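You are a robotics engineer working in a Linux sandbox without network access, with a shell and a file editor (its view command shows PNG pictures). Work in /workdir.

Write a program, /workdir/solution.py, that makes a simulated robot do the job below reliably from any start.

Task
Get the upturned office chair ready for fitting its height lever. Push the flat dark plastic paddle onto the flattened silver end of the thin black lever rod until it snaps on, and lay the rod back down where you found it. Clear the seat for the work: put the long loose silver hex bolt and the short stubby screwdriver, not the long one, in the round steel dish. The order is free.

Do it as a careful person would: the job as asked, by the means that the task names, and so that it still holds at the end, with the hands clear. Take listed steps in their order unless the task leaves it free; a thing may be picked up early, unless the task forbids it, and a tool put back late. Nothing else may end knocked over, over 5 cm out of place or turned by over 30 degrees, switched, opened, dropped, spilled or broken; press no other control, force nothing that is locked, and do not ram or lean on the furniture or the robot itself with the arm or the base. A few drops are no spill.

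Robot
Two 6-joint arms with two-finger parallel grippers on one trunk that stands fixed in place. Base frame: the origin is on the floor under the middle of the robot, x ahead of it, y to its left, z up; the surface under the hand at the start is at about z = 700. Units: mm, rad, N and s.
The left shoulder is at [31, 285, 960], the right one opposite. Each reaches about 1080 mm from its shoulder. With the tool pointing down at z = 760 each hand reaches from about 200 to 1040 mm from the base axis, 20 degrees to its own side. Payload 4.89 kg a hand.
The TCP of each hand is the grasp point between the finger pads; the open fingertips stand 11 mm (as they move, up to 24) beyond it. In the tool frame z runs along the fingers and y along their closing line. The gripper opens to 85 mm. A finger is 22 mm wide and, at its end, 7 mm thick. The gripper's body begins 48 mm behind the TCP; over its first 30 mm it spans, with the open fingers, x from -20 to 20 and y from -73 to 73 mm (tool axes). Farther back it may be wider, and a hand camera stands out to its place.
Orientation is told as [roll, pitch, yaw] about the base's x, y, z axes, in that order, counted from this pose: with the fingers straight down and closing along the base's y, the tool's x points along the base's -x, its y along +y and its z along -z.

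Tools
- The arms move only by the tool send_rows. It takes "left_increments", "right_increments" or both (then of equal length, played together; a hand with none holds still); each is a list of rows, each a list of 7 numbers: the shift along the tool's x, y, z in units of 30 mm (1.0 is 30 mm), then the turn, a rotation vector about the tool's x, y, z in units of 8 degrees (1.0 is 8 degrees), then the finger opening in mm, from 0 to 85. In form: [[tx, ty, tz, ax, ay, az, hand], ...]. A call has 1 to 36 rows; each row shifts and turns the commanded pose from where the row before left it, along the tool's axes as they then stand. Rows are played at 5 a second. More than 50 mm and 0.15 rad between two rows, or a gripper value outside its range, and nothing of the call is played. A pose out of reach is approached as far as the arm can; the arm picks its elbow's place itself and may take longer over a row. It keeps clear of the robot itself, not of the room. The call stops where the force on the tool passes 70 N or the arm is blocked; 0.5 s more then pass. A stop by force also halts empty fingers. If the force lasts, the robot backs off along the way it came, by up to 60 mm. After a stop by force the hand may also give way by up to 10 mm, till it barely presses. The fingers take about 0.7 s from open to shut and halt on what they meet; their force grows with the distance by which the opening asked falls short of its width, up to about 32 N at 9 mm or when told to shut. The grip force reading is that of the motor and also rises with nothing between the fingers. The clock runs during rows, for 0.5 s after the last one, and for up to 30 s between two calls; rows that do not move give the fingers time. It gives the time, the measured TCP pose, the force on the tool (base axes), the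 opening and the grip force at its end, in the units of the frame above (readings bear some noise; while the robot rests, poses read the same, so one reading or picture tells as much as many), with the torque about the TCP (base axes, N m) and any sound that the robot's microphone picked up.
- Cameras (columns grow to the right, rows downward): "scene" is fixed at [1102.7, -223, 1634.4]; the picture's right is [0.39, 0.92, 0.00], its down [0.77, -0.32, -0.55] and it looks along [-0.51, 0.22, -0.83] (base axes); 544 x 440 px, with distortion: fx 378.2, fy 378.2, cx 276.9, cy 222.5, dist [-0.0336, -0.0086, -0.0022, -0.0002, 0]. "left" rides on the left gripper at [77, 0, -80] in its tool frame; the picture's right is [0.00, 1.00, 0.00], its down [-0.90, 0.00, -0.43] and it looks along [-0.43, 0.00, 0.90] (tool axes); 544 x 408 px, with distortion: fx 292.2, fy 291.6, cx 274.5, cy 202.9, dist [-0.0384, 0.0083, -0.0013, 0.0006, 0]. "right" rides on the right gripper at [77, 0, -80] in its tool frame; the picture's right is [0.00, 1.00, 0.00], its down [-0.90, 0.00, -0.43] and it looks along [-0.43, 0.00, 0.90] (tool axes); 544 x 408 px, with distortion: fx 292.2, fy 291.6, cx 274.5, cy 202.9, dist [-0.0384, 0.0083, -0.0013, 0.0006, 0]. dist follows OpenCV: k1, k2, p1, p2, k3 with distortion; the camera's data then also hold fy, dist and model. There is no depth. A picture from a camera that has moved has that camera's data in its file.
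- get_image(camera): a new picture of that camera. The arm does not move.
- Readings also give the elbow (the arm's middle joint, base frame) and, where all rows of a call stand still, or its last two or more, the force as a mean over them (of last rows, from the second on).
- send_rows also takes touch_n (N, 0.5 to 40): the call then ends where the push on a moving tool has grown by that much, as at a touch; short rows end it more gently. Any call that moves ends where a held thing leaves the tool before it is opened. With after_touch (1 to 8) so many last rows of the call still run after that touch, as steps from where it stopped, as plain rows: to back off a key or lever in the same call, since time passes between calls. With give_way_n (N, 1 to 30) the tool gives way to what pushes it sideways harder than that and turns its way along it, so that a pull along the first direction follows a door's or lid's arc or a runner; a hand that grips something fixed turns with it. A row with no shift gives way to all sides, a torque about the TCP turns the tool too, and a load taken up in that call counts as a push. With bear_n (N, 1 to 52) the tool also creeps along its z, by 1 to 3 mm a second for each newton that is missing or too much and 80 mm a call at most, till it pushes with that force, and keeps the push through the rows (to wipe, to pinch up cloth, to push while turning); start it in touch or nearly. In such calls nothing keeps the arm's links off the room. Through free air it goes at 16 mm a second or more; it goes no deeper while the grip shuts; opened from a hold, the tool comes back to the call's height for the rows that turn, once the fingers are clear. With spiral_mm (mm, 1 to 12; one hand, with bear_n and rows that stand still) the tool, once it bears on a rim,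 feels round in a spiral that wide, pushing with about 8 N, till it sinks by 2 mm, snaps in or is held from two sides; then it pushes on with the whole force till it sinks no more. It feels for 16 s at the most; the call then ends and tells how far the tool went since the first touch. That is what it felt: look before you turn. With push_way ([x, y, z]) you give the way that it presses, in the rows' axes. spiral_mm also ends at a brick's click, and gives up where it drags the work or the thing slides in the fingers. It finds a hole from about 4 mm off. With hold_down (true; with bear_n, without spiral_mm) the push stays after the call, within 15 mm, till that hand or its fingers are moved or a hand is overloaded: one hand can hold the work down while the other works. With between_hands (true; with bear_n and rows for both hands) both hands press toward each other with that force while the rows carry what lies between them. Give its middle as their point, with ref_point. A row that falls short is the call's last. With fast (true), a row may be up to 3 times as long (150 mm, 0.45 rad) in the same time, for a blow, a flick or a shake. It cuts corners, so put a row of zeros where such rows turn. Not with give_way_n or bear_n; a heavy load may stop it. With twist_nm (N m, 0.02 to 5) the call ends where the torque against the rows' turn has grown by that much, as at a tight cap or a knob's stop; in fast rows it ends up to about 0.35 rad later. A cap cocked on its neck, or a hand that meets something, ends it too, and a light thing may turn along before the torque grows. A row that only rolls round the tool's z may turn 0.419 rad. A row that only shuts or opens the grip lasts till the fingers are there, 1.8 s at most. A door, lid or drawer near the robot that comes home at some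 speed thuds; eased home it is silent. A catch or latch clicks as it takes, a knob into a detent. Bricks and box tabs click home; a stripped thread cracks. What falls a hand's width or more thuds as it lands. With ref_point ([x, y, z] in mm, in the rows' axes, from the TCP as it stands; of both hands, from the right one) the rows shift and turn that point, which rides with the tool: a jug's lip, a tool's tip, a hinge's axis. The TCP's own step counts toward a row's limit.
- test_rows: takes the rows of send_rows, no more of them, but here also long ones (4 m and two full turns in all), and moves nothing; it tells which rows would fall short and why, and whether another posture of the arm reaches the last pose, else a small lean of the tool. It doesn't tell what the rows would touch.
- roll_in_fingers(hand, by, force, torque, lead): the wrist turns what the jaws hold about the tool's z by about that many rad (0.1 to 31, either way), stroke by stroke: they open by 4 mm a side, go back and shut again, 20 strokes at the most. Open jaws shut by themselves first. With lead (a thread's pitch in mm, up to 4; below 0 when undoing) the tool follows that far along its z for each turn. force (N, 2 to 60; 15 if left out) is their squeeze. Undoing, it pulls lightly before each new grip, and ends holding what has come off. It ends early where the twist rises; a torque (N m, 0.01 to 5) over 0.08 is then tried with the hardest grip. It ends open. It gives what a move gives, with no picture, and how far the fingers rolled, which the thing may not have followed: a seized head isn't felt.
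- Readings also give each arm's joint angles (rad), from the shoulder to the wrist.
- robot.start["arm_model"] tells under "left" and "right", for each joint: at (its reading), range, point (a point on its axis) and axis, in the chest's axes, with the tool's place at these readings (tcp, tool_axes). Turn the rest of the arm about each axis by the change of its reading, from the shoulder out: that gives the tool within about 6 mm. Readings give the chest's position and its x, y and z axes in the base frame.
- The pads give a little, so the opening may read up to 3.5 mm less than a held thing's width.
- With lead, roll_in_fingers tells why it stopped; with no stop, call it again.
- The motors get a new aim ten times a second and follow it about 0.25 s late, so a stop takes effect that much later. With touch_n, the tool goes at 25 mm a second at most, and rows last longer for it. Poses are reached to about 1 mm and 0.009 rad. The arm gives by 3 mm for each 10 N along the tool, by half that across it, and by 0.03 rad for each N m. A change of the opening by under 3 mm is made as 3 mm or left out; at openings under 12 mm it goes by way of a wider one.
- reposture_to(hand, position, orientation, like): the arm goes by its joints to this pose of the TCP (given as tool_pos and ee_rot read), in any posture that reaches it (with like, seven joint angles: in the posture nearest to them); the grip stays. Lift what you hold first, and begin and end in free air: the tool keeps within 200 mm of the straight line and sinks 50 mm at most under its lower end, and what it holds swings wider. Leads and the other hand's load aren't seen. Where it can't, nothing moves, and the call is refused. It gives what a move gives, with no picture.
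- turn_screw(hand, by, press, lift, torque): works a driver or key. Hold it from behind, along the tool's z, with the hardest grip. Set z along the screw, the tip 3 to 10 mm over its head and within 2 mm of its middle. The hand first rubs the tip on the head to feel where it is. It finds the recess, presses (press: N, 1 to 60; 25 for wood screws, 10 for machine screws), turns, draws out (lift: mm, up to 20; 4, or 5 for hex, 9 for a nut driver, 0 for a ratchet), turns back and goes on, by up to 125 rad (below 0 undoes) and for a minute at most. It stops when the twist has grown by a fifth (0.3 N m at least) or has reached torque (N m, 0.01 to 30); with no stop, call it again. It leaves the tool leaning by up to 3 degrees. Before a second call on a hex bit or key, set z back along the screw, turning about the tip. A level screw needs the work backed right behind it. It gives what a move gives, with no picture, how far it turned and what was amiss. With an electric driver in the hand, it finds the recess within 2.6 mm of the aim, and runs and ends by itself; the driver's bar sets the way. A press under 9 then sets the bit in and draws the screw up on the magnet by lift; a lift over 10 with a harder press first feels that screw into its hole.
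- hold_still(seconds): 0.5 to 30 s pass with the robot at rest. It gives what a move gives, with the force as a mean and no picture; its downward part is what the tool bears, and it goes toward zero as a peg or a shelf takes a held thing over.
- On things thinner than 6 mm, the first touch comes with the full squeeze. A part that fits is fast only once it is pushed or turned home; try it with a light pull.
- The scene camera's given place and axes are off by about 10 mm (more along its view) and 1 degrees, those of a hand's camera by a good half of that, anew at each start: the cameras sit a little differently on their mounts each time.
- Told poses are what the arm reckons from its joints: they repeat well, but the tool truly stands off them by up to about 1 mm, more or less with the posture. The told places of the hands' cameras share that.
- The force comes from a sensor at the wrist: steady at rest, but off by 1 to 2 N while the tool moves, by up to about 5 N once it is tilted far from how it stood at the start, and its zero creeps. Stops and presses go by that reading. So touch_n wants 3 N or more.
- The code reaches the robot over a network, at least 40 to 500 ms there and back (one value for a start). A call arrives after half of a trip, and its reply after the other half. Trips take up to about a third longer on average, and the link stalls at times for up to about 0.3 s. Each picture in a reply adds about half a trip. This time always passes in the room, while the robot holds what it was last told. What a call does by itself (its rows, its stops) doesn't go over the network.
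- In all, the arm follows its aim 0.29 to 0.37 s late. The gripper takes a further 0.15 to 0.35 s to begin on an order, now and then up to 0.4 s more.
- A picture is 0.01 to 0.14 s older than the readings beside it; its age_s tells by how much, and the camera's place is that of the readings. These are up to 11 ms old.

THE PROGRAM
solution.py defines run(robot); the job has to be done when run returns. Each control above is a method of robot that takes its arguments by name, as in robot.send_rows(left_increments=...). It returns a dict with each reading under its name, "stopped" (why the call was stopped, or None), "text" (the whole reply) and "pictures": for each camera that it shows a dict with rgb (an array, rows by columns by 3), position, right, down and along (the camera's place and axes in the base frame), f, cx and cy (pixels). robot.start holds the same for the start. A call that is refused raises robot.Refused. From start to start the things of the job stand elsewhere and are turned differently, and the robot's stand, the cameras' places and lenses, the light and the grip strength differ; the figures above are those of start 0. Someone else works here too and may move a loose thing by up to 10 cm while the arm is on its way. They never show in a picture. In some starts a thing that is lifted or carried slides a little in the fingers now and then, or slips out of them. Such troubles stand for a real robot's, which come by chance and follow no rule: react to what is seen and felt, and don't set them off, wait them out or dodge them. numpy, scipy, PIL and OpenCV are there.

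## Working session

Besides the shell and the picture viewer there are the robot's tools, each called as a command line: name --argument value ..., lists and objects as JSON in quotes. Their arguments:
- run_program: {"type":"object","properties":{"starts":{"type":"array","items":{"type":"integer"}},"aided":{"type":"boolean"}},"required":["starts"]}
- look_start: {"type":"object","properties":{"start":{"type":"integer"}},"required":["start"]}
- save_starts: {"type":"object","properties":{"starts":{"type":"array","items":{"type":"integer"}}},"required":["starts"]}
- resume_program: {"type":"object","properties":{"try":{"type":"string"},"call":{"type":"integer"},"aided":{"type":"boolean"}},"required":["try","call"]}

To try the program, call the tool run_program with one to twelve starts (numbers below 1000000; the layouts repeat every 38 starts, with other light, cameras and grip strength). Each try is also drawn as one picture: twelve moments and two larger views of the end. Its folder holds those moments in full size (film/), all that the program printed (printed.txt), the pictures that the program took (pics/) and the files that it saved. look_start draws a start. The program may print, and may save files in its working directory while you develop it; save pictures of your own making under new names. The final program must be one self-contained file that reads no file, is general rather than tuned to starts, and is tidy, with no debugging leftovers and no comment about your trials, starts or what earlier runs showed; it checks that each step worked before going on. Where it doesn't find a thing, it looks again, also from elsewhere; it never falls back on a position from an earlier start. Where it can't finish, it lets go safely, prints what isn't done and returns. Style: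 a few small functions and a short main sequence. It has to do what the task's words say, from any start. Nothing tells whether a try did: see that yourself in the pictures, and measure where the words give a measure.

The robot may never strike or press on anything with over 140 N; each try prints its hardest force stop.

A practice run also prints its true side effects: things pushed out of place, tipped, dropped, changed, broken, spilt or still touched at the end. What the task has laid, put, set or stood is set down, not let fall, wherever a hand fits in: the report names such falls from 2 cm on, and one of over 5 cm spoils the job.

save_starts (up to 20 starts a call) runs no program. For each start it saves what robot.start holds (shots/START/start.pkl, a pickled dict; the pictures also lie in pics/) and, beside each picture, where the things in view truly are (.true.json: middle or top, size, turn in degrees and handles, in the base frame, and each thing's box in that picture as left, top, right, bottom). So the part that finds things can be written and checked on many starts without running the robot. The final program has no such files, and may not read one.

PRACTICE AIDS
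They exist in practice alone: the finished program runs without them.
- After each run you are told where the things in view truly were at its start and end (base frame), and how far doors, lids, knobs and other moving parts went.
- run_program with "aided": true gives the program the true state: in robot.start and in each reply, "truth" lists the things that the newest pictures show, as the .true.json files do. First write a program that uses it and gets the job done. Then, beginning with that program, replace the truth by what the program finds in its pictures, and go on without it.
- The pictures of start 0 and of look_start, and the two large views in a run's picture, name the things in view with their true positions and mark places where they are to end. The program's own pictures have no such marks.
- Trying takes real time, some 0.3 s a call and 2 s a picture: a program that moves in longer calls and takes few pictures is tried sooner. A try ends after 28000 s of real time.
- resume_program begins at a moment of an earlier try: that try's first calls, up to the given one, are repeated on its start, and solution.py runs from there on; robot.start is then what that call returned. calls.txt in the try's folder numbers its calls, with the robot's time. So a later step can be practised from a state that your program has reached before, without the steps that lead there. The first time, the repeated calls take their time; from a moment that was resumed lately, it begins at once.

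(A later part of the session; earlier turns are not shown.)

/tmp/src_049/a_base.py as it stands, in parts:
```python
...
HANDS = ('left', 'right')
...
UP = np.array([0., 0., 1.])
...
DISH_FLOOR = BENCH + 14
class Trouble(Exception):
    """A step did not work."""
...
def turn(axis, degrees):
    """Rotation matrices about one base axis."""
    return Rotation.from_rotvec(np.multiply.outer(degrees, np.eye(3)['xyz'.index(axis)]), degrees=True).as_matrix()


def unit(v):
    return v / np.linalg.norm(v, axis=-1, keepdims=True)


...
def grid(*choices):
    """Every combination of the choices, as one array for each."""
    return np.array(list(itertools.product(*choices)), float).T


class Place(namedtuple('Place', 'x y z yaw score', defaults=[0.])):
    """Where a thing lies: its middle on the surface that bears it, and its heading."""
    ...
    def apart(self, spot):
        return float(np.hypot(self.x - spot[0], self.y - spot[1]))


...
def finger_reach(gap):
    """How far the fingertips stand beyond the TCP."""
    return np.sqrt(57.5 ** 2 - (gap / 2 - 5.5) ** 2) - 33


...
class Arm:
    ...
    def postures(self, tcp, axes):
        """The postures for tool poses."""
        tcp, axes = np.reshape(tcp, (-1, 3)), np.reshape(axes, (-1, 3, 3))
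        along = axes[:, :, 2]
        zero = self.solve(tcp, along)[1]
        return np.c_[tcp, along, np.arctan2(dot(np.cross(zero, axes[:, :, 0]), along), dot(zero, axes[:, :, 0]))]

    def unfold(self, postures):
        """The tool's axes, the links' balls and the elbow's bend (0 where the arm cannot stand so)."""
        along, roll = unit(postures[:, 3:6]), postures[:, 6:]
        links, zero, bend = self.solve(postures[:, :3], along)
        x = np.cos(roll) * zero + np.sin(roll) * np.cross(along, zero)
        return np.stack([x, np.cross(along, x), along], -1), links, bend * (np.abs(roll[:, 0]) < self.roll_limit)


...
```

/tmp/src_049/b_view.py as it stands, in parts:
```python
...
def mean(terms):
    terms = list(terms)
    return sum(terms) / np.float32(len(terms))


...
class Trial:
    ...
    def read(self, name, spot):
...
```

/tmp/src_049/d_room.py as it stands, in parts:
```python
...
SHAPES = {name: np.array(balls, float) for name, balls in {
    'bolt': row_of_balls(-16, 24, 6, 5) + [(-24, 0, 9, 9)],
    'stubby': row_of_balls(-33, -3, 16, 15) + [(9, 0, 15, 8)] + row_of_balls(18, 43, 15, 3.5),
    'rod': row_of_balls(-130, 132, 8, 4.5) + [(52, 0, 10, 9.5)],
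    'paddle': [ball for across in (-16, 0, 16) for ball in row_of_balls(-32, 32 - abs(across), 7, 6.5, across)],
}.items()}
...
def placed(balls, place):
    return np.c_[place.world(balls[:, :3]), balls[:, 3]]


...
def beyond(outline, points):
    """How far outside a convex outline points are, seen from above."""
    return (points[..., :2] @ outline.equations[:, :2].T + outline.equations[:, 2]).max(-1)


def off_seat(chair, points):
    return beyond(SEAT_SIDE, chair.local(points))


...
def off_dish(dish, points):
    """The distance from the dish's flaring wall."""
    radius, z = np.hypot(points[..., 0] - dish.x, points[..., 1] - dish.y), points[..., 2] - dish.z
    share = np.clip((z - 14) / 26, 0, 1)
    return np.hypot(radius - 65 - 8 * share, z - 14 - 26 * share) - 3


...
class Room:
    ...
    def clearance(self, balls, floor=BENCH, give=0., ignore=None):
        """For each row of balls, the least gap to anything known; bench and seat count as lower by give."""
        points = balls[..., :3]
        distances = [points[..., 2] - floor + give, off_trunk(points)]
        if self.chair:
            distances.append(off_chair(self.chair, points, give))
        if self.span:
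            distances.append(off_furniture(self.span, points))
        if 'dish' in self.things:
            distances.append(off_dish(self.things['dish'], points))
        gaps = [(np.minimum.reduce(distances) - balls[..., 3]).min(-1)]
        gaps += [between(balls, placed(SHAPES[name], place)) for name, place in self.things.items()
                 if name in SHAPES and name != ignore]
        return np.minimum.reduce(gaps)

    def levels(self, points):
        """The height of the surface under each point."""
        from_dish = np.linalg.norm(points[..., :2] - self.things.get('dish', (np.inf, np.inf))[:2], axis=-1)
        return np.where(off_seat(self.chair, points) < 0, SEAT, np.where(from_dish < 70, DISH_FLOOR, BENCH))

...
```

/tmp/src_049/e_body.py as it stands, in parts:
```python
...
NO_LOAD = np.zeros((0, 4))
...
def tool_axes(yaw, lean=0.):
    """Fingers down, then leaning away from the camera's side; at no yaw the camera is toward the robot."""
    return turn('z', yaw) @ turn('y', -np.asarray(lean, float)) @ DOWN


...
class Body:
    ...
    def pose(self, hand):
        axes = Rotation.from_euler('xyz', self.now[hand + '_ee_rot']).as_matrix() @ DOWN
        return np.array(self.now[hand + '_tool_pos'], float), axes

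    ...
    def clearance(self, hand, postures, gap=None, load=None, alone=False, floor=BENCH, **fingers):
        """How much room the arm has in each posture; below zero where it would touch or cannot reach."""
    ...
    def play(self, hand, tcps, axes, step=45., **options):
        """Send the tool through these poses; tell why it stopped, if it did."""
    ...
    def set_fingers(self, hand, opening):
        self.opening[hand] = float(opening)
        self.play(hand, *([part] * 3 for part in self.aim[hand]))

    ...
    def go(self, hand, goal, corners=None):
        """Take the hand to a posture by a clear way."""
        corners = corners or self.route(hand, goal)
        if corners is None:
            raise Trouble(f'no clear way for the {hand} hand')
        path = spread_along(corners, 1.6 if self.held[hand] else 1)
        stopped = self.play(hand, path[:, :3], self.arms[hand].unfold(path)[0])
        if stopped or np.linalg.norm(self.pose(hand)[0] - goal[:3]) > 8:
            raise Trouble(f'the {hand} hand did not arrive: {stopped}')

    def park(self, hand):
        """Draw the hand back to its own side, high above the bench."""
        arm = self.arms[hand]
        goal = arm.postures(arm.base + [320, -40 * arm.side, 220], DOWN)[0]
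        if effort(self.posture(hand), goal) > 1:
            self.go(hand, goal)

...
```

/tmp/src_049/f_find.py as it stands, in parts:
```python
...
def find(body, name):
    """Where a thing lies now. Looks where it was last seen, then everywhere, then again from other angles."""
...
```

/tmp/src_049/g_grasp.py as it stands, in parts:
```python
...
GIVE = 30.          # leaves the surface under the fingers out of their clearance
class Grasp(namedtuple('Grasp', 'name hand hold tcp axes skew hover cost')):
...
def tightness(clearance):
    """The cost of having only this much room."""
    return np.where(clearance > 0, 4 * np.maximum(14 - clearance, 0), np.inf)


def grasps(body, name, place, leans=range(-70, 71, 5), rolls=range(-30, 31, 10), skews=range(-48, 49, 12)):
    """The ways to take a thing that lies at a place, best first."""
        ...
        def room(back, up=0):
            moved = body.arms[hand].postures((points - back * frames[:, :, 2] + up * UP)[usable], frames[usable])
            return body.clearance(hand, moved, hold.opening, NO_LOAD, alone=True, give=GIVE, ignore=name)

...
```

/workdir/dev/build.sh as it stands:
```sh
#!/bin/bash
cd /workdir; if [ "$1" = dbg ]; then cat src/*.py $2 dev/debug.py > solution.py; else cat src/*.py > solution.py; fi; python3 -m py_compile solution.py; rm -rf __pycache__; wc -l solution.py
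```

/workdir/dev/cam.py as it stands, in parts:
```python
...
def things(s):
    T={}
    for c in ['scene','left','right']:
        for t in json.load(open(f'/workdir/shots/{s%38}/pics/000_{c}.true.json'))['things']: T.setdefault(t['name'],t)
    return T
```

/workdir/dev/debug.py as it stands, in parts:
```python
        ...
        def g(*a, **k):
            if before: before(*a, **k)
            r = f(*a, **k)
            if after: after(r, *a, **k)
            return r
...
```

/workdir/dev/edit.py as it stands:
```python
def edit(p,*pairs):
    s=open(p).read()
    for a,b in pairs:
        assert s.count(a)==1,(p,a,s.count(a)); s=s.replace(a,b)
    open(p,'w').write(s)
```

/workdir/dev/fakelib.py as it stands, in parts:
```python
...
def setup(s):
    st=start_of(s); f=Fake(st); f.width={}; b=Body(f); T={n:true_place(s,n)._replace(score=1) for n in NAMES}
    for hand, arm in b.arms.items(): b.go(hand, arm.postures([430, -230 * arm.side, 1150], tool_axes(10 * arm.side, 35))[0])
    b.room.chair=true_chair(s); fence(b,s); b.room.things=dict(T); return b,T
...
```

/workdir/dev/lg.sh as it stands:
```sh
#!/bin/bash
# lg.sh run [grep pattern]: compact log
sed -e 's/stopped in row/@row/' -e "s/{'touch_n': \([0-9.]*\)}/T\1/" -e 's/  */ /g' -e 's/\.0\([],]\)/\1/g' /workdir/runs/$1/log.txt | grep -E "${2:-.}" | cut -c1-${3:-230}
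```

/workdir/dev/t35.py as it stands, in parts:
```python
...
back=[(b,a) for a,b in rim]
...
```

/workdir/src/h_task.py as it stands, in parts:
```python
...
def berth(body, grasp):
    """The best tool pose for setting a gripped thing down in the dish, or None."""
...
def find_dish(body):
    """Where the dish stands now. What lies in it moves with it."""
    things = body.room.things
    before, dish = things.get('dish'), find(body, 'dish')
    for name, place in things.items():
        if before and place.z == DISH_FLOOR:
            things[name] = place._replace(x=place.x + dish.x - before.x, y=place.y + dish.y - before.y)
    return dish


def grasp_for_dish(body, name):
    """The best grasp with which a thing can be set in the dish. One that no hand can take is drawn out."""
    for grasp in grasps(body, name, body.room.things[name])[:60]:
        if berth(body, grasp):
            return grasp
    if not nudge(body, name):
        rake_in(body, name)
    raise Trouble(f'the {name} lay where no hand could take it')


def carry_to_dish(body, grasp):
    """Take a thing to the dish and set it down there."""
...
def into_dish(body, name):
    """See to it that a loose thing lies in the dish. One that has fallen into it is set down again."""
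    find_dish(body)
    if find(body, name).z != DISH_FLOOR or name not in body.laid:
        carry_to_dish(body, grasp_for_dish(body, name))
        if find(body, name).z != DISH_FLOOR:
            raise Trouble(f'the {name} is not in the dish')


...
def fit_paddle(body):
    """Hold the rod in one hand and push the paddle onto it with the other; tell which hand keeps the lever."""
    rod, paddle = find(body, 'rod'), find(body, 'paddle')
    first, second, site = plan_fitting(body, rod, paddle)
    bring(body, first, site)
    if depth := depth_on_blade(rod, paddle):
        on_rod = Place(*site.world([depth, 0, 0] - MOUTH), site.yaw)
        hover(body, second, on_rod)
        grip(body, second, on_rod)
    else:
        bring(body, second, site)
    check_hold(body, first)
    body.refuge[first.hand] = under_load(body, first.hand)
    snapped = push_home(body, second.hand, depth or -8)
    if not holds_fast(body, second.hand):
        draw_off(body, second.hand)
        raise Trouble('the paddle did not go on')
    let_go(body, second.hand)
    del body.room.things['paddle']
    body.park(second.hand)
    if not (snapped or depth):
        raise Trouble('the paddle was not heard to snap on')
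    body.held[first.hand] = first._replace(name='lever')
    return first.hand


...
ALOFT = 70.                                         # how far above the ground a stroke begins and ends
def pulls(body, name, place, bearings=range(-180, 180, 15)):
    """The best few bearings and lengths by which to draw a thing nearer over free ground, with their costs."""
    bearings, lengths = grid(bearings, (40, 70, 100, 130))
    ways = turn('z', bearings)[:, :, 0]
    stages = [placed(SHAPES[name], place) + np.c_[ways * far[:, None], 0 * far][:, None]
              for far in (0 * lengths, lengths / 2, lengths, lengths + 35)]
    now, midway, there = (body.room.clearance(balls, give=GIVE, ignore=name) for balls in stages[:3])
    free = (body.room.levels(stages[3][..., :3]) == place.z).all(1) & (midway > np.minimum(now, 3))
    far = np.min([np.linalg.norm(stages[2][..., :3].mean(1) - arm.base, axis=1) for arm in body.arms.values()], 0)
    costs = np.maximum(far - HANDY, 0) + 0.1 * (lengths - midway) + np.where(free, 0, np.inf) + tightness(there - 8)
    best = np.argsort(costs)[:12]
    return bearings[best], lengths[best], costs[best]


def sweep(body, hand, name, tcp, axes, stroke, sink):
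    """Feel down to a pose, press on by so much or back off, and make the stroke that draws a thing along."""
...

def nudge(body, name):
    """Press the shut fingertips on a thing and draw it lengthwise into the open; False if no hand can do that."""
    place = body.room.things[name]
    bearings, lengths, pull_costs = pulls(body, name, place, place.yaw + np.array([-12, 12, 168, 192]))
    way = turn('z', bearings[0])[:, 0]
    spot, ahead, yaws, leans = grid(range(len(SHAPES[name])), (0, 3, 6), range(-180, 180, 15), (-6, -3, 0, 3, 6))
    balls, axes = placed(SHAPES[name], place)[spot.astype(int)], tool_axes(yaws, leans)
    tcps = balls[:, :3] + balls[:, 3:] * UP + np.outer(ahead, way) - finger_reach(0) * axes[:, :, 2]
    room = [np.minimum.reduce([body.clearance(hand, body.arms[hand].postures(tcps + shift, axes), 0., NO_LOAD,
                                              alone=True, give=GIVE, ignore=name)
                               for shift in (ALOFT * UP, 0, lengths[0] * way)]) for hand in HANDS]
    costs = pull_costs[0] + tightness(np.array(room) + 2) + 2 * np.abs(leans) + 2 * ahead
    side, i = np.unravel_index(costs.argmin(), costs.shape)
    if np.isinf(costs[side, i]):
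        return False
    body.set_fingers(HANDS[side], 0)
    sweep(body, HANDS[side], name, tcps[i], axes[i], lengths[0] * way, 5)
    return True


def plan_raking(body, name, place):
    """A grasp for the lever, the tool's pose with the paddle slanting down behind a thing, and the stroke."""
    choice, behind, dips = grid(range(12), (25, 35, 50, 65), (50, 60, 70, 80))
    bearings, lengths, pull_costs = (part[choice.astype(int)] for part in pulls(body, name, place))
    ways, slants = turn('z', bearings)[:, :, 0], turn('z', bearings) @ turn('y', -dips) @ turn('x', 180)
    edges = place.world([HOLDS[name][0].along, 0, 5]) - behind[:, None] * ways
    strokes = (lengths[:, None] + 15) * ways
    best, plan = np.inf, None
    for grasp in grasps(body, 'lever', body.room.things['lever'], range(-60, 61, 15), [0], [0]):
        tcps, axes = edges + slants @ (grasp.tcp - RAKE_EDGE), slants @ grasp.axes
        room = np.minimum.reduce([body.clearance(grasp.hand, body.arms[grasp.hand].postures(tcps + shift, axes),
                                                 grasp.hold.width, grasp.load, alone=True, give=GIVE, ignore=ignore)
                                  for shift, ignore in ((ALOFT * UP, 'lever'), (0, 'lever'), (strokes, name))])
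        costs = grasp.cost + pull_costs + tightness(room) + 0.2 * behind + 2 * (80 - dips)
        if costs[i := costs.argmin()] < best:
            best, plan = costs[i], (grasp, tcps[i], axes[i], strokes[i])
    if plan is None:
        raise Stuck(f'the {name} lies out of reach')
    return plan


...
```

```bash
cd /workdir && ls dev shots | head -80 | tr '\n' ' '; echo; cat dev/fakelib.py; for f in dev/mc*.py; do echo "--- $f"; wc -l $f; done; cat $(ls -t dev/mc*.py | head -1)
```

```text
dev: build.sh calib.py cam.py collect.py collect2.py data.py debug.py e1.py e2.py e3.py e4.py e5.py e6.py edit.py env.py ev.py fake.py fakelib.py hv.py inject.py last_good_dbg.py lg.sh lib0.py mc.py mc2.py mc3.py mc4.py mont.py moves.py nudge_x.py only_bolt.py peck.py pics.py probe.py probe2.py probe3.py probe4.py probe_aim.py probe_head.py ps.sh pushes.py recs.py rival.py t.py t15.py t2.py t3.py t30.py t31.py t32.py t33.py t34.py t35.py t36.py t37.py t38.py t39.py t4.py t40.py t41.py t42.py t43.py t44.py t45.py t46.py t47.py t48.py t49.py t50.py t51.py t52.py t53.py t54.py t55.py t56.py tab.py vw.py x25.npy  
"""kinematic stand-in with true perception, for planning checks"""
exec(open('/workdir/dev/data.py').read())
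class Fake:
    Refused=RuntimeError
    def __init__(s,st):
        s.start=st; s.now={k:v for k,v in st.items() if k not in('pictures',)}; s.n=0; s.rows=0; s.body=None; s.worst=99
    def hold_still(s,**k): return s.now
    def send_rows(s,**k):
        s.n+=1; s.now=dict(s.now); s.now['stopped']=None; s.now['text']=''
        for h in HANDS:
            rows=k.get(h+'_increments')
            if not rows: continue
            p=np.array(s.now[h+'_tool_pos'],float); R=Rotation.from_euler('xyz',s.now[h+'_ee_rot']).as_matrix()@DOWN
            for r in rows:
                r=np.array(r); assert np.linalg.norm(r[:3])*30<=50 and np.radians(np.linalg.norm(r[3:6])*8)<=0.15
                p=p+R@r[:3]*30; R=R@Rotation.from_rotvec(r[3:6]*8,degrees=True).as_matrix(); s.rows+=1
            s.now[h+'_tool_pos']=p; s.now[h+'_ee_rot']=Rotation.from_matrix(R@DOWN.T).as_euler('xyz')
            if rows[-1][6]>0: s.now[h+'_finger_gap']=rows[-1][6]
            else: s.now[h+'_finger_gap']=s.width[h]
        return s.now
def fence(b,s):
    o,R=C.bench(s); b.room.mark_out(np.array([(-80,510,700),(-80,-60,700),(100,-350,700),(550,-350,700),(200,510,700)])@R.T+o,[a.base for a in b.arms.values()])
def simulate(s,moved=None,verbose=True):
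    st=start_of(s); f=Fake(st); f.width={}; b=Body(f); T={n:true_place(s,n)._replace(score=1) for n in NAMES}
    if moved: T.update(moved)
    G=globals(); notes=[]
    b.look=lambda cam:True
    G['sight']=lambda room,view,name,c,r,l=None:T[name]; G['still_lies']=lambda *a:True
    orig=G.setdefault('_orig',{k:G[k] for k in('pick_up','set_down','plan_fitting')})
    def pk(body,g):
        f.width[g.hand]=g.hold.width; z=g.axes[:,2]
        notes.append(f'{g.name}:{g.hand[0]} tilt{np.degrees(np.arccos(-z[2])):.0f} roll{np.degrees(np.arcsin(g.axes[2,1])):.0f} sk{g.skew} hd{g.hold.heading} hv{g.hover} c{g.cost:.0f}')
        orig['pick_up'](body,g)
    def sd(body,hand,tcp):
        n=body.held[hand].name; body.laid.add(n); body.slide(hand,tcp); let_go(body,hand); T[n]=body.room.things[n]._replace(score=1); return True
    def pf(body,r,p):
        a,c,site=orig['plan_fitting'](body,r,p); notes.append('site'+str(np.r_[r.local(site.point),site.yaw-r.yaw].round())); return a,c,site
    def ph(body,h,d): notes.append('ins'+str(insertion(body,h).round(1))); advance(body,h,*[SOCKET,0,0]-insertion(body,h)); return True
    G.update(pick_up=pk,set_down=sd,plan_fitting=pf,push_home=ph,holds_fast=lambda *a:True)
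    for hand, arm in b.arms.items(): b.go(hand, arm.postures([430, -230 * arm.side, 1150], tool_axes(10 * arm.side, 35))[0])
    b.room.chair=true_chair(s); fence(b,s); b.room.things=dict(T); t0=time.time()
    for step,a in ((into_dish,['bolt']),(into_dish,['stubby']),(make_lever,[])):
        try: step(b,*a)
        except Trouble as e:
            notes.append('FAIL '+str(e))
            try: recover(b)
            except Trouble as e: notes.append('FAIL2 '+str(e))
    try:
        for h in HANDS: b.park(h)
    except Trouble as e: notes.append('FAIL '+str(e))
    if verbose: print(s,' | '.join(notes),f'{f.n}c {f.rows}r {time.time()-t0:.0f}s',flush=True)
    return notes

def setup(s):
    st=start_of(s); f=Fake(st); f.width={}; b=Body(f); T={n:true_place(s,n)._replace(score=1) for n in NAMES}
    for hand, arm in b.arms.items(): b.go(hand, arm.postures([430, -230 * arm.side, 1150], tool_axes(10 * arm.side, 35))[0])
    b.room.chair=true_chair(s); fence(b,s); b.room.things=dict(T); return b,T
def desc(g): return f'{g.name}:{g.hand[0]} tilt{np.degrees(np.arccos(-g.axes[2,2])):.0f} roll{np.degrees(np.arcsin(g.axes[2,1])):.0f} camz{g.axes[2,0]:.2f} sk{g.skew} hd{g.hold.heading} hv{g.hover} c{g.cost:.0f}'
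--- dev/mc.py
23 dev/mc.py
--- dev/mc2.py
6 dev/mc2.py
--- dev/mc3.py
27 dev/mc3.py
--- dev/mc4.py
17 dev/mc4.py
exec(open('/workdir/dev/fakelib.py').read())
name=sys.argv[2]; rng=np.random.default_rng(int(sys.argv[1])); res=[]
globals()['sweep']=lambda *a: None
for s in range(38):
    b,T=setup(s); chair=b.room.chair; b.robot.width={'left':0,'right':0}
    for k in range(3):
        b.room.things=dict(T)
        while True:
            t=rng.uniform(0,1); q=T[name].point*(1-t)+T['dish'].point*t+np.r_[rng.normal(0,20,2),0]
            p=Place(q[0],q[1],700,rng.uniform(-180,180)); balls=placed(SHAPES[name],p); m=(off_seat(chair,balls[:,:3])-balls[:,3]).min()
            if -14<m<15 and (off_dish(T['dish'],balls[:,:3])>balls[:,3]).all(): break
        b.room.things[name]=p
        gs=grasps(b,name,p); g=next((g for g in gs[:60] if berth(b,g)),None)
        n=nudge(b,name)
        res.append((s,m,g.cost if g else 999,n))
res=np.array(res); no=res[:,2]==999
print(name,'nograsp',no.mean().round(2),'neither',(no&(res[:,3]==0)).mean().round(2),'>100',np.mean((res[:,2]>100)&~no).round(2),'>100 with nudge',np.mean((res[:,2]>100)&~no&(res[:,3]==1)).round(2)); print(res[no&(res[:,3]==0),:2].round().astype(int).tolist())
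```

```bash
cd /workdir && cat dev/data.py | head -40; python3 - <<'EOF'
exec(open('dev/edit.py').read())
edit('src/e_body.py',
('''        stopped = self.play(hand, path[:, :3], self.arms[hand].unfold(path)[0])
        if stopped or np.linalg.norm(self.pose(hand)[0] - goal[:3]) > 8:
            raise Trouble(f'the {hand} hand did not arrive: {stopped}')
''', '''        for part in (path, path[-1:]):
            if stopped := self.play(hand, part[:, :3], self.arms[hand].unfold(part)[0]):
                raise Trouble(f'the {hand} hand was {stopped}')
            if np.linalg.norm(self.pose(hand)[0] - goal[:3]) < 6:
                return
        raise Trouble(f'the {hand} hand did not arrive')
'''))
edit('src/h_task.py',
('''    del body.room.things['paddle']
    body.park(second.hand)
''', '''    del body.room.things['paddle']
'''))
EOF
grep -h "stopped in row" runs/051_start203/log.txt | head -2 | cut -c1-300
cat > dev/t60.py <<'EOF'
exec(open('/workdir/dev/fakelib.py').read())
b,T=setup(203%38); b.robot.width={'left':0,'right':0}
print(b.room.chair, T['dish'])
p=Place(968.6,462.7,700,-157); b.room.things['bolt']=p
balls=placed(SHAPES['bolt'],p); print((off_seat(b.room.chair,balls[:,:3])-balls[:,3]).round(1))
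print('grasps',len(grasps(b,'bolt',p)))
print(pulls(b,'bolt',p,p.yaw+np.array([-12,12,168,192])))
print(pulls(b,'bolt',p))
EOF
python3 dev/t60.py
```

```text
exec(open('/workdir/dev/env.py').read())
np.set_printoptions(precision=2,suppress=True,linewidth=200)
RUNS=sorted(glob.glob('/workdir/runs/01[12]_start*'))
def load_run(d):
    log,mount=pickle.load(open(d+'/views.pkl','rb'))
    key=lambda p:tuple(np.round(np.array(p['position'],float),0))
    who={key(json.load(open(f))):f.split('_')[-1][:-5] for f in glob.glob(d+'/pics/*.json') if 'true' not in f}
    out=[]
    for tag,pic,bl in log:
        h=who[key(pic)]
        v=View(pic,mount.get(h,np.zeros(6)),bl); v.tag=tag; v.hand=h; v.raw=View(pic,np.zeros(6),bl)
        out.append(v)
    return int(d.split('start')[-1]),out
NAMES={'bolt':'hex bolt','stubby':'stubby screwdriver','dish':'steel parts dish','rod':'height lever rod','paddle':'lever paddle'}
def true_place(s,n):
    o,R=C.bench(s); a=np.degrees(np.arctan2(R[1,0],R[0,0]))
    if n=='paddle': return Place(*(o+R@[55,-176,700]),a)
    if n=='rod': return Place(*(o+[0,0,700]),a)
    t=C.things(s)[NAMES[n]]
    return Place(*t['centre'][:2],700. if n=='dish' else 770.,t['yaw'])
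def patch(v,pl,h,hu,hv,res):
    u,w=np.meshgrid(np.arange(-hu,hu,res),np.arange(-hv,hv,res))
    m=v.project(pl.world(np.stack([u,w,0*u+h],-1))).astype(np.float32)
    return C.gam(cv2.remap(v.picture['rgb'],m,None,cv2.INTER_CUBIC),0.7)[...,::-1].copy()
   #47 t110 left 19r  [846.  431.9 807.6] F [-1.  -0.2  0. ] gap 0.0 31.3 stopped in row 10 (left hand): the held thing left the tool
PRINT Trouble: the left hand did not arrive: stopped in row 10 (left hand): the held thing left the tool; the commanded pose is now the measured one.
Place(x=np.float64(1158.0), y=np.float64(215.3), z=np.float64(770.0), yaw=np.float64(15.3), score=0.0) Place(x=664.0, y=419.0, z=700.0, yaw=66.0, score=1)
[5.  4.7 4.4 4.2 3.9 3.6 3.5 4.8 1.3]
grasps 0
(array([-169., -169., -169.,   35.,   35.,   35.,   35., -169., -145., -145., -145., -145.]), array([100., 130.,  70.,  70., 100.,  40., 130.,  40., 130., 100.,  70.,  40.]), array([ 8.89, 11.26, 16.41, 17.31, 35.01, 45.36, 63.11,   inf,   inf,   inf,   inf,   inf]))
(array([105., 120.,  90., 135.,  75., 150.,  60., 165., 135., 120., 105.,  90.]), array([40., 40., 40., 40., 40., 40., 40., 40., 70., 70., 70., 70.]), array([1.87, 1.89, 1.99, 2.05, 2.23, 2.33, 2.59, 2.71, 4.  , 4.  , 4.  , 4.  ]))
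```

```bash
cd /workdir && python3 - <<'EOF'
exec(open('dev/edit.py').read())
src=open('src/h_task.py').read()
a=src.index('def nudge(body, name):'); b=src.index('def plan_raking(')
new='''def drag(body, name, points, stroke, sink):
    """Set the shut fingertips down on one of these points and make a stroke; False if no hand has room for that."""
    spot, aside, yaws, leans, rolls = grid(range(len(points)), (-7, 0, 7), range(-180, 180, 15), (-6, 0, 6),
                                           range(-45, 46, 15))
    axes = turn('z', yaws) @ turn('x', rolls) @ tool_axes(0, leans)
    tcps = points[spot.astype(int)] + aside[:, None] * axes[:, :, 0] - finger_reach(0) * axes[:, :, 2]
    room = [np.minimum.reduce([body.clearance(hand, body.arms[hand].postures(tcps + shift, axes), 0., NO_LOAD,
                                              alone=True, give=GIVE, ignore=name)
                               for shift in (ALOFT * UP, 0, stroke)]) for hand in HANDS]
    costs = tightness(np.array(room) + 2) + 2 * np.abs(leans) + 2 * np.abs(aside) + 0.5 * np.abs(rolls)
    side, i = np.unravel_index(costs.argmin(), costs.shape)
    if np.isinf(costs[side, i]):
        return False
    body.set_fingers(HANDS[side], 0)
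    sweep(body, HANDS[side], name, tcps[i], axes[i], stroke, sink)
    return True


def nudge(body, name):
    """Press the shut fingertips on a thing and draw it lengthwise into the open; False if no hand can do that."""
    place = body.room.things[name]
    bearings, lengths, costs = pulls(body, name, place, place.yaw + np.array([-12, 12, 168, 192]))
    balls, stroke = placed(SHAPES[name], place), lengths[0] * turn('z', bearings[0])[:, 0]
    return np.isfinite(costs[0]) and drag(body, name, balls[:, :3] + balls[:, 3:] * UP, stroke, 5)


'''
open('src/h_task.py','w').write(src[:a]+new+src[b:])
EOF
cat > dev/mc5.py <<'EOF'
exec(open('/workdir/dev/fakelib.py').read())
if len(sys.argv)>3:
    src=open('/tmp/src_049/h_task.py').read(); exec(src[src.index('def nudge(body, name):'):src.index('def plan_raking(')])
name=sys.argv[2]; rng=np.random.default_rng(int(sys.argv[1])); res=[]; last=[]
globals()['sweep']=lambda body,hand,name,tcp,axes,stroke,sink: last.append(np.degrees(np.arccos(-axes[2,2])))
t0=time.time()
for s in range(38):
    b,T=setup(s); chair=b.room.chair; b.robot.width={'left':0,'right':0}
    for k in range(3):
        b.room.things=dict(T)
        while True:
            t=rng.uniform(0,1); q=T[name].point*(1-t)+T['dish'].point*t+np.r_[rng.normal(0,45,2),0]
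            p=Place(q[0],q[1],700,rng.uniform(-180,180)); balls=placed(SHAPES[name],p); m=(off_seat(chair,balls[:,:3])-balls[:,3]).min()
            if -10<m<15 and (off_dish(T['dish'],balls[:,:3])>balls[:,3]).all() and beyond(b.room.bench,p.point)<0: break
        b.room.things[name]=p
        gs=grasps(b,name,p); g=next((g for g in gs[:60] if berth(b,g)),None)
        n=bool(nudge(b,name)) if g is None else 1
        res.append((s,m,g.cost if g else 999,n,p.x,p.y,p.yaw))
res=np.array(res); no=res[:,2]==999
print(name,'nograsp',no.mean().round(2),'neither',(no&(res[:,3]==0)).mean().round(2),'tilts',np.round(last),round(time.time()-t0)); print(res[no&(res[:,3]==0)][:,[0,1,4,5,6]].round().astype(int).tolist())
EOF
cat >> dev/t60.py <<'EOF'
globals()['sweep']=lambda body,hand,name,tcp,axes,stroke,sink: print(hand,tcp,axes,stroke)
t0=time.time(); print(nudge(b,'bolt'),time.time()-t0)
EOF
python3 dev/t60.py | tail -5; (python3 dev/mc5.py 1 bolt old > /tmp/o1.txt &  python3 dev/mc5.py 1 bolt > /tmp/o2.txt; wait); cat /tmp/o1.txt /tmp/o2.txt
```

```text
(array([105., 120.,  90., 135.,  75., 150.,  60., 165., 135., 120., 105.,  90.]), array([40., 40., 40., 40., 40., 40., 40., 40., 70., 70., 70., 70.]), array([1.87, 1.89, 1.99, 2.05, 2.23, 2.33, 2.59, 2.71, 4.  , 4.  , 4.  , 4.  ]))
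left [937.58 456.25 734.41] [[ 0.5  -0.84  0.22]
 [-0.87 -0.48  0.13]
 [ 0.   -0.26 -0.97]] [-98.16 -19.08   0.  ]
True 8.501487731933594
bolt nograsp 0.11 neither 0.05 tilts [0. 0. 0. 0. 3. 0. 0.] 303
[[7, -5, 827, 299, 108], [9, -6, 902, 74, 7], [13, 4, 1019, 485, 21], [19, -8, 788, 226, 97], [22, -7, 898, -10, -62], [27, 7, 1098, -63, -14]]
bolt nograsp 0.11 neither 0.01 tilts [ 0.  0.  0.  0.  0. 15. 15.  0.  0. 30.  0.  0.] 392
[[27, 7, 1098, -63, -14]]
```

```bash
cd /workdir && python3 - <<'EOF'
exec(open('dev/edit.py').read())
edit('src/d_room.py',
('''        if 'dish' in self.things:
            distances.append(off_dish''', '''        if 'dish' in self.things and ignore != 'dish':
            distances.append(off_dish'''),
('''    def levels(self, points):
''', '''    def shift(self, name, by):
        """Note that a thing has moved by so much. What lies in the dish moves with it."""
        for key, place in self.things.items():
            if key == name or (name == 'dish' and place.z == DISH_FLOOR):
                self.things[key] = place._replace(x=place.x + by[0], y=place.y + by[1])

    def levels(self, points):
'''))
edit('src/h_task.py',
('''    """Where the dish stands now. What lies in it moves with it."""
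    things = body.room.things
    before, dish = things.get('dish'), find(body, 'dish')
    for name, place in things.items():
        if before and place.z == DISH_FLOOR:
            things[name] = place._replace(x=place.x + dish.x - before.x, y=place.y + dish.y - before.y)
    return dish
''', '''    """Where the dish stands now; what lies in it is noted as having moved along."""
    before, dish = body.room.things.get('dish'), find(body, 'dish')
    if before:
        body.room.things['dish'] = before
        body.room.shift('dish', dish.point - before.point)
    return dish


def draw_dish_back(body, home):
    """Hook the shut fingers into the dish and draw it back to a place, if it stands well off that."""
    for _ in range(2):
        dish = body.room.things['dish']
        if dish.apart(home) > 35:
            way = unit(home.point - dish.point)
            points = np.r_[dish[:2], DISH_FLOOR] + 40 * turn('z', (-15, 0, 15)) @ way
            if drag(body, 'dish', points, home.point - dish.point + 15 * way, -8):
                find_dish(body)
'''),
('''    """See to it that a loose thing lies in the dish. One that has fallen into it is set down again."""
    find_dish(body)
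    if find(body, name).z != DISH_FLOOR or name not in body.laid:
        carry_to_dish(body, grasp_for_dish(body, name))
''', '''    """See to it that a loose thing lies in the dish. One that has fallen in is set down again."""
    dish, place = find_dish(body), find(body, name)
    if name in body.found and name not in body.laid:        # it fell, and may have shoved the dish
        draw_dish_back(body, body.found['dish'])
    else:
        body.found['dish'] = dish
    if place.z != DISH_FLOOR or name not in body.laid:
        carry_to_dish(body, grasp_for_dish(body, name))
'''),
('''    place = body.room.things[name]
    body.room.things[name] = Place(*place.point + stroke - 15 * unit(stroke), place.yaw)
''', '''    body.room.shift(name, stroke - 15 * unit(stroke))
'''),
('''    free = (body.room.levels(stages[3][..., :3]) == place.z).all(1) & (midway > np.minimum(now, 3))
''', '''    free = (body.room.levels(stages[3][..., :3]) == place.z).all(1) & (midway > np.minimum(now, 3))
    free &= beyond(body.room.bench, stages[2][..., :3].mean(1)) < 0
'''))
EOF
grep -n "self.found" src/e_body.py
```

```text
44:        self.found = {}                                 # where things were first picked up
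```

```bash
cd /workdir && python3 - <<'EOF'
exec(open('dev/edit.py').read())
edit('src/h_task.py',
('''    """See to it that a loose thing lies in the dish. One that has fallen in is set down again."""
    dish, place = find_dish(body), find(body, name)
    if name in body.found and name not in body.laid:        # it fell, and may have shoved the dish
        draw_dish_back(body, body.found['dish'])
    else:
        body.found['dish'] = dish
    if place.z != DISH_FLOOR or name not in body.laid:
        carry_to_dish(body, grasp_for_dish(body, name))
        if find(body, name).z != DISH_FLOOR:
            raise Trouble(f'the {name} is not in the dish')
''', '''    """See to it that a loose thing lies in the dish. One that has fallen in is set down again."""
    before = body.room.things.get('dish')
    find_dish(body)
    if find(body, name).z == DISH_FLOOR:
        if name in body.laid:
            return
        if before and draw_dish_back(body, before):
            raise Trouble(f'the {name} had shoved the dish as it fell')
    carry_to_dish(body, grasp_for_dish(body, name))
    if find(body, name).z != DISH_FLOOR:
        raise Trouble(f'the {name} is not in the dish')
'''))
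src=open('src/h_task.py').read()
a=src.index('def draw_dish_back('); b=src.index('def grasp_for_dish(')
src=src[:a]+src[b:]
a=src.index('def plan_raking(')
src=src[:a]+'''def draw_dish_back(body, home):
    """Hook the shut fingers into a dish that stands well off a place, and draw it there; tell whether they did."""
    dish = body.room.things['dish']
    if dish.apart(home) < 35:
        return False
    way = unit(home.point - dish.point)
    points = np.r_[dish[:2], DISH_FLOOR] + 40 * turn('z', (-15, 0, 15)) @ way
    return drag(body, 'dish', points, home.point - dish.point + 15 * way, -8)


'''+src[a:]
open('src/h_task.py','w').write(src)
EOF
grep -n "drawing out" src/h_task.py
```

```text
259:# ---------------------------------------------------------------- drawing out a thing that no hand can take
```

```bash
cd /workdir && python3 - <<'EOF'
exec(open('dev/edit.py').read())
edit('src/h_task.py',
('''    before = body.room.things.get('dish')
    find_dish(body)
    if find(body, name).z == DISH_FLOOR:
        if name in body.laid:
            return
        if before and draw_dish_back(body, before):
            raise Trouble(f'the {name} had shoved the dish as it fell')
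''', '''    before, dish = body.room.things.get('dish'), find_dish(body)
    if find(body, name).z == DISH_FLOOR:
        if name in body.laid:
            return
        draw_dish_back(body, name, before or dish)
'''),
('''def draw_dish_back(body, home):
    """Hook the shut fingers into a dish that stands well off a place, and draw it there; tell whether they did."""
    dish = body.room.things['dish']
    if dish.apart(home) < 35:
        return False
    way = unit(home.point - dish.point)
    points = np.r_[dish[:2], DISH_FLOOR] + 40 * turn('z', (-15, 0, 15)) @ way
    return drag(body, 'dish', points, home.point - dish.point + 15 * way, -8)
''', '''def draw_dish_back(body, name, home):
    """If a thing has shoved the dish off its place by falling in, hook the shut fingers in and draw it back."""
    for _ in range(2):
        dish = body.room.things['dish']
        if dish.apart(home) > 35:
            way = unit(home.point - dish.point)
            points = np.r_[dish[:2], DISH_FLOOR] + 40 * turn('z', (-15, 0, 15)) @ way
            drag(body, 'dish', points, home.point - dish.point + 15 * way, -8)
            find_dish(body)
            find(body, name)
'''),
("drawing out a thing that no hand can take", "drawing things along"))
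EOF
cat > dev/probe_dish.py <<'EOF'


_survey = survey
def survey(body):
    _survey(body)
    body.room.things['dish'] = Place(792.5, 216., 700., 0.)
    body.room.things['bolt'] = Place(802., 200., 714., 0.)
def make_lever(body): pass
EOF
dev/build.sh dbg dev/probe_dish.py
```

```text
1637 solution.py
```

resume_program --try "runs/051_start199" --call 53

```text
start 199: the program ran to its end; ended at 470 s after 159 calls; force stops 0; side effects: none; picture: runs/053_start199/film.png
truly, at the start (base frame, mm): height lever rod middle [397.0, -7.0, 708.0], turned -135.0 degrees; hex bolt middle [868.0, -54.0, 779.0], turned -148.0 degrees; steel parts dish middle [792.0, 215.0, 721.0], turned -153.0 degrees; stubby screwdriver middle [968.0, -424.0, 786.0], turned -23.0 degrees; worn castor middle [684.0, -293.0, 1229.0], turned -135.0 degrees; worn castor wheel middle [682.0, -296.0, 1245.0], turned to -0.0 degrees (shut 0.0, open 360.0); castor middle [836.0, -1.0, 1229.0], turned -135.0 degrees; third castor wheel middle [834.0, -4.0, 1245.0], turned to -0.0 degrees (shut 0.0, open 360.0); cross-head screwdriver middle [608.0, -457.0, 711.0], turned -67.0 degrees; sponge middle [343.0, -357.0, 716.0]; near right plate screw middle [858.0, -288.0, 767.0], turned -119.0 degrees
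truly, at the end (base frame, mm): height lever rod middle [397.0, -7.0, 708.0], turned -135.0 degrees; hex bolt middle [807.0, 199.0, 719.0], turned -164.0 degrees; steel parts dish middle [799.0, 216.0, 721.0], turned -148.0 degrees; stubby screwdriver middle [791.0, 230.0, 730.0], turned 1.0 degrees; worn castor wheel middle [682.0, -296.0, 1245.0], turned to 0.0 degrees (shut 0.0, open 360.0); worn castor middle [684.0, -293.0, 1229.0], turned -135.0 degrees; spray bottle trigger middle [90.0, -608.0, 925.0], turned to -0.0 degrees (shut 0.0, open 20.0)
truly, parts that move: worn castor wheel turns from 0 (shut) to 360 (open) degrees: -0 at the start, -0 to -0 on the way, 0 at the end; third castor wheel turns from 0 (shut) to 360 (open) degrees: -0 at the start, -0 to -0 on the way, -0 at the end; tool drawer slides from 0 (shut) to 330 (open) mm: 0 at the start, 0 to 0 on the way, 0 at the end; spare castor wheel turns from 0 (shut) to 360 (open) degrees: -0 at the start, -0 to -0 on the way, -0 at the end; lever keeper screw turns from 0 (shut) to 1080 (open) degrees: 0 at the start, 0 to 0 on the way, 0 at the end; keeper tab washer turns from 0 (shut) to 180 (open) degrees: -0 at the start, -0 to -0 on the way, -0 at the end; gas lift socket turns from 0 (shut) to 12 (open) degrees: -0 at the start, -0 to -0 on the way, -0 at the end; gas lift column slides from 0 (shut) to 100 (open) mm: 69.2 at the start, 69.2 to 69.4 on the way, 69.4 at the end
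```

```bash
cd /workdir && dev/lg.sh 053_start199 . 200 | sed -n '/chair/,/PICK/p'; cat > dev/probe_dish.py <<'EOF'


_survey = survey
def survey(body):
    _survey(body)
    body.room.things['bolt'] = Place(846., 432., 700., 0.)
def make_lever(body): pass
EOF
dev/build.sh dbg dev/probe_dish.py
```

```text
chair (970.3,-241.2,770 y-29.8 s0.25) mounts [ -1.6 -0. -13.7] [-2.5 8.5 -3.1]
 #28 sight dish r130 (822.9,168,700 y0.0 s0.79) 
 #30 sight dish r130 (823.6,171.6,700 y0.0 s0.82) 
 #34 sight bolt r130 (835.5,128.1,714 y-167.9 s0.74) 
 #38 sight bolt r130 (818.3,148.7,714 y86.1 s0.57) 
 #42 sight bolt r130 (819.9,156.2,714 y98.3 s0.54) 
 #44 sight bolt r260 (909.6,143.6,700 y-107.1 s0.63) 
 #46 sight bolt r260 (828.8,158.3,714 y122.9 s0.56) 
 #48 sight bolt r260 (908.7,134.5,700 y72.4 s0.62) 
 #50 sight bolt r260 (1007.5,51.6,770 y-29.0 s0.68) 
 #53 sight bolt r260 (335.7,51.7,700 y114.4 s0.47) 
 #56 sight bolt r260 (955,-134.2,770 y-58.6 s0.47) 
 #58 sight bolt r260 (556.3,-377.6,700 y27.1 s0.36) 
 #60 sight bolt r260 (960.8,-135.6,770 y-48.4 s0.60) 
 #62 sight bolt r260 (955.7,-428.1,770 y156.5 s0.57) 
 #64 sight bolt r260 (369.1,69,700 y61.6 s0.35) 
 #66 sight bolt r260 (592.4,-412.2,700 y-67.2 s0.74) 
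 #70 sight bolt r130 (618.8,-486.1,700 y-68.1 s0.53) 
 #72 sight bolt r260 (380.5,-354.9,700 y-127.0 s0.42) 
 #75 sight bolt r260 (923.1,189.6,700 y113.9 s0.72) 
 #79 sight bolt r130 (898.9,113.3,700 y60.8 s0.39) 
 #81 sight bolt r260 (834.2,126.6,714 y-167.9 s0.87) 
 #85 sight bolt r130 (835.8,127.3,714 y-169.9 s0.81) 
 #86 t303 left 3r [797.9 91.1 804.5] F [-0.6 0.1 -0.8] gap 0.0 23.6 
#86 SWEEP left dish [809.9 209.2 738.2] [ 0. 0. -10.] [-39.7 56.6 0. ] -8
 #87 t306 left 10r [808.2 207.6 808.6] F [ 0.4 0.5 -0.2] gap 0.0 23.0 
 #88 t314 left 36r T3.0 [808.6 208. 754.7] F [-0.3 -0.3 -0.9] gap 0.0 23.2 
 #89 t317 left 19r T3.0 [808.8 207.9 737.8] F [0.7 0.9 0.2] gap 0.0 23.7 @row 14 (left hand): TOUCH
 #90 t318 left 1r [808.5 207.9 745.9] F [ 0.5 0.3 -0.2] gap 0.0 23.0 
 #91 t323 left 18r T6.0 [769.7 264.3 746.6] F [ 2.2 -2.3 1. ] gap 0.0 23.7 
 #92 t326 left 9r [775. 255.8 815.9] F [ 0.3 0.3 -0.2] gap 0.0 23.4 
swept [0.3, 0.3, -0.2] [0.9, -0.1, -0.5]
 #93 t327 left 3r [777. 211.5 885.9] F [ 0.4 0.5 -0.3] gap 0.0 23.6 
 #94 sight dish r130 (801.4,214.8,700 y0.0 s0.77) 
 #95 t329 left 3r [817.5 218.9 886.4] F [ 0.4 1. -0.8] gap 0.0 23.4 
 #96 sight dish r130 (801.5,215.6,700 y0.0 s0.78) 
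 #97 t331 left 3r [817.1 171.6 817. ] F [ 0.8 0.9 -1.2] gap 0.0 23.2 
 #99 t334 left 6r [767.2 158. 805.1] F [ 0.7 1.2 -1.3] gap 0.0 23.4 
 #100 sight bolt r130 (813.1,175.6,714 y-162.5 s0.77) 
#100 PICK bolt left tilt0 roll0 sk0 (1, 6.7, 10, 20, 0, 12.0) hv90 c53
1636 solution.py
```

resume_program --try "runs/051_start203" --call 51

```text
start 203: the program ran to its end; ended at 842 s after 285 calls; force stops 0; side effects: none; picture: runs/054_start203/film.png
truly, at the start (base frame, mm): height lever rod middle [586.0, -24.0, 708.0], turned -90.0 degrees; hex bolt middle [1015.0, 429.0, 779.0], turned 13.0 degrees; steel parts dish middle [664.0, 419.0, 721.0], turned 66.0 degrees; stubby screwdriver middle [1045.0, 229.0, 786.0], turned -64.0 degrees; castor middle [893.0, 290.0, 1229.0], turned -90.0 degrees; third castor wheel middle [893.0, 287.0, 1245.0], turned to -0.0 degrees (shut 0.0, open 360.0); lever paddle middle [641.0, -200.0, 707.0], turned -90.0 degrees
truly, at the end (base frame, mm): height lever rod middle [586.0, -24.0, 708.0], turned -90.0 degrees; hex bolt middle [680.0, 410.0, 720.0], turned -154.0 degrees; steel parts dish middle [664.0, 419.0, 721.0], turned 66.0 degrees; stubby screwdriver middle [654.0, 435.0, 730.0], turned 0.0 degrees
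truly, parts that move: third castor wheel turns from 0 (shut) to 360 (open) degrees: -0 at the start, -0 to -0 on the way, -0 at the end; tool drawer slides from 0 (shut) to 330 (open) mm: 0 at the start, 0 to 0 on the way, 0 at the end; worn castor wheel turns from 0 (shut) to 360 (open) degrees: -0 at the start, -0 to -0 on the way, 0 at the end; parts drawer slides from 0 (shut) to 330 (open) mm: 0 at the start, 0 to 0 on the way, 0 at the end; tilt tension knob turns from 0 (shut) to 2160 (open) degrees: 720 at the start, 720 to 720 on the way, 720 at the end; gas lift socket turns from 0 (shut) to 12 (open) degrees: -0 at the start, -0 to -0 on the way, -0 at the end; gas lift column slides from 0 (shut) to 100 (open) mm: 69.2 at the start, 69.2 to 69.4 on the way, 69.4 at the end; five-star base turns from 0 (shut) to 360 (open) degrees: -0 at the start, -0 to -0 on the way, -0 at the end
```

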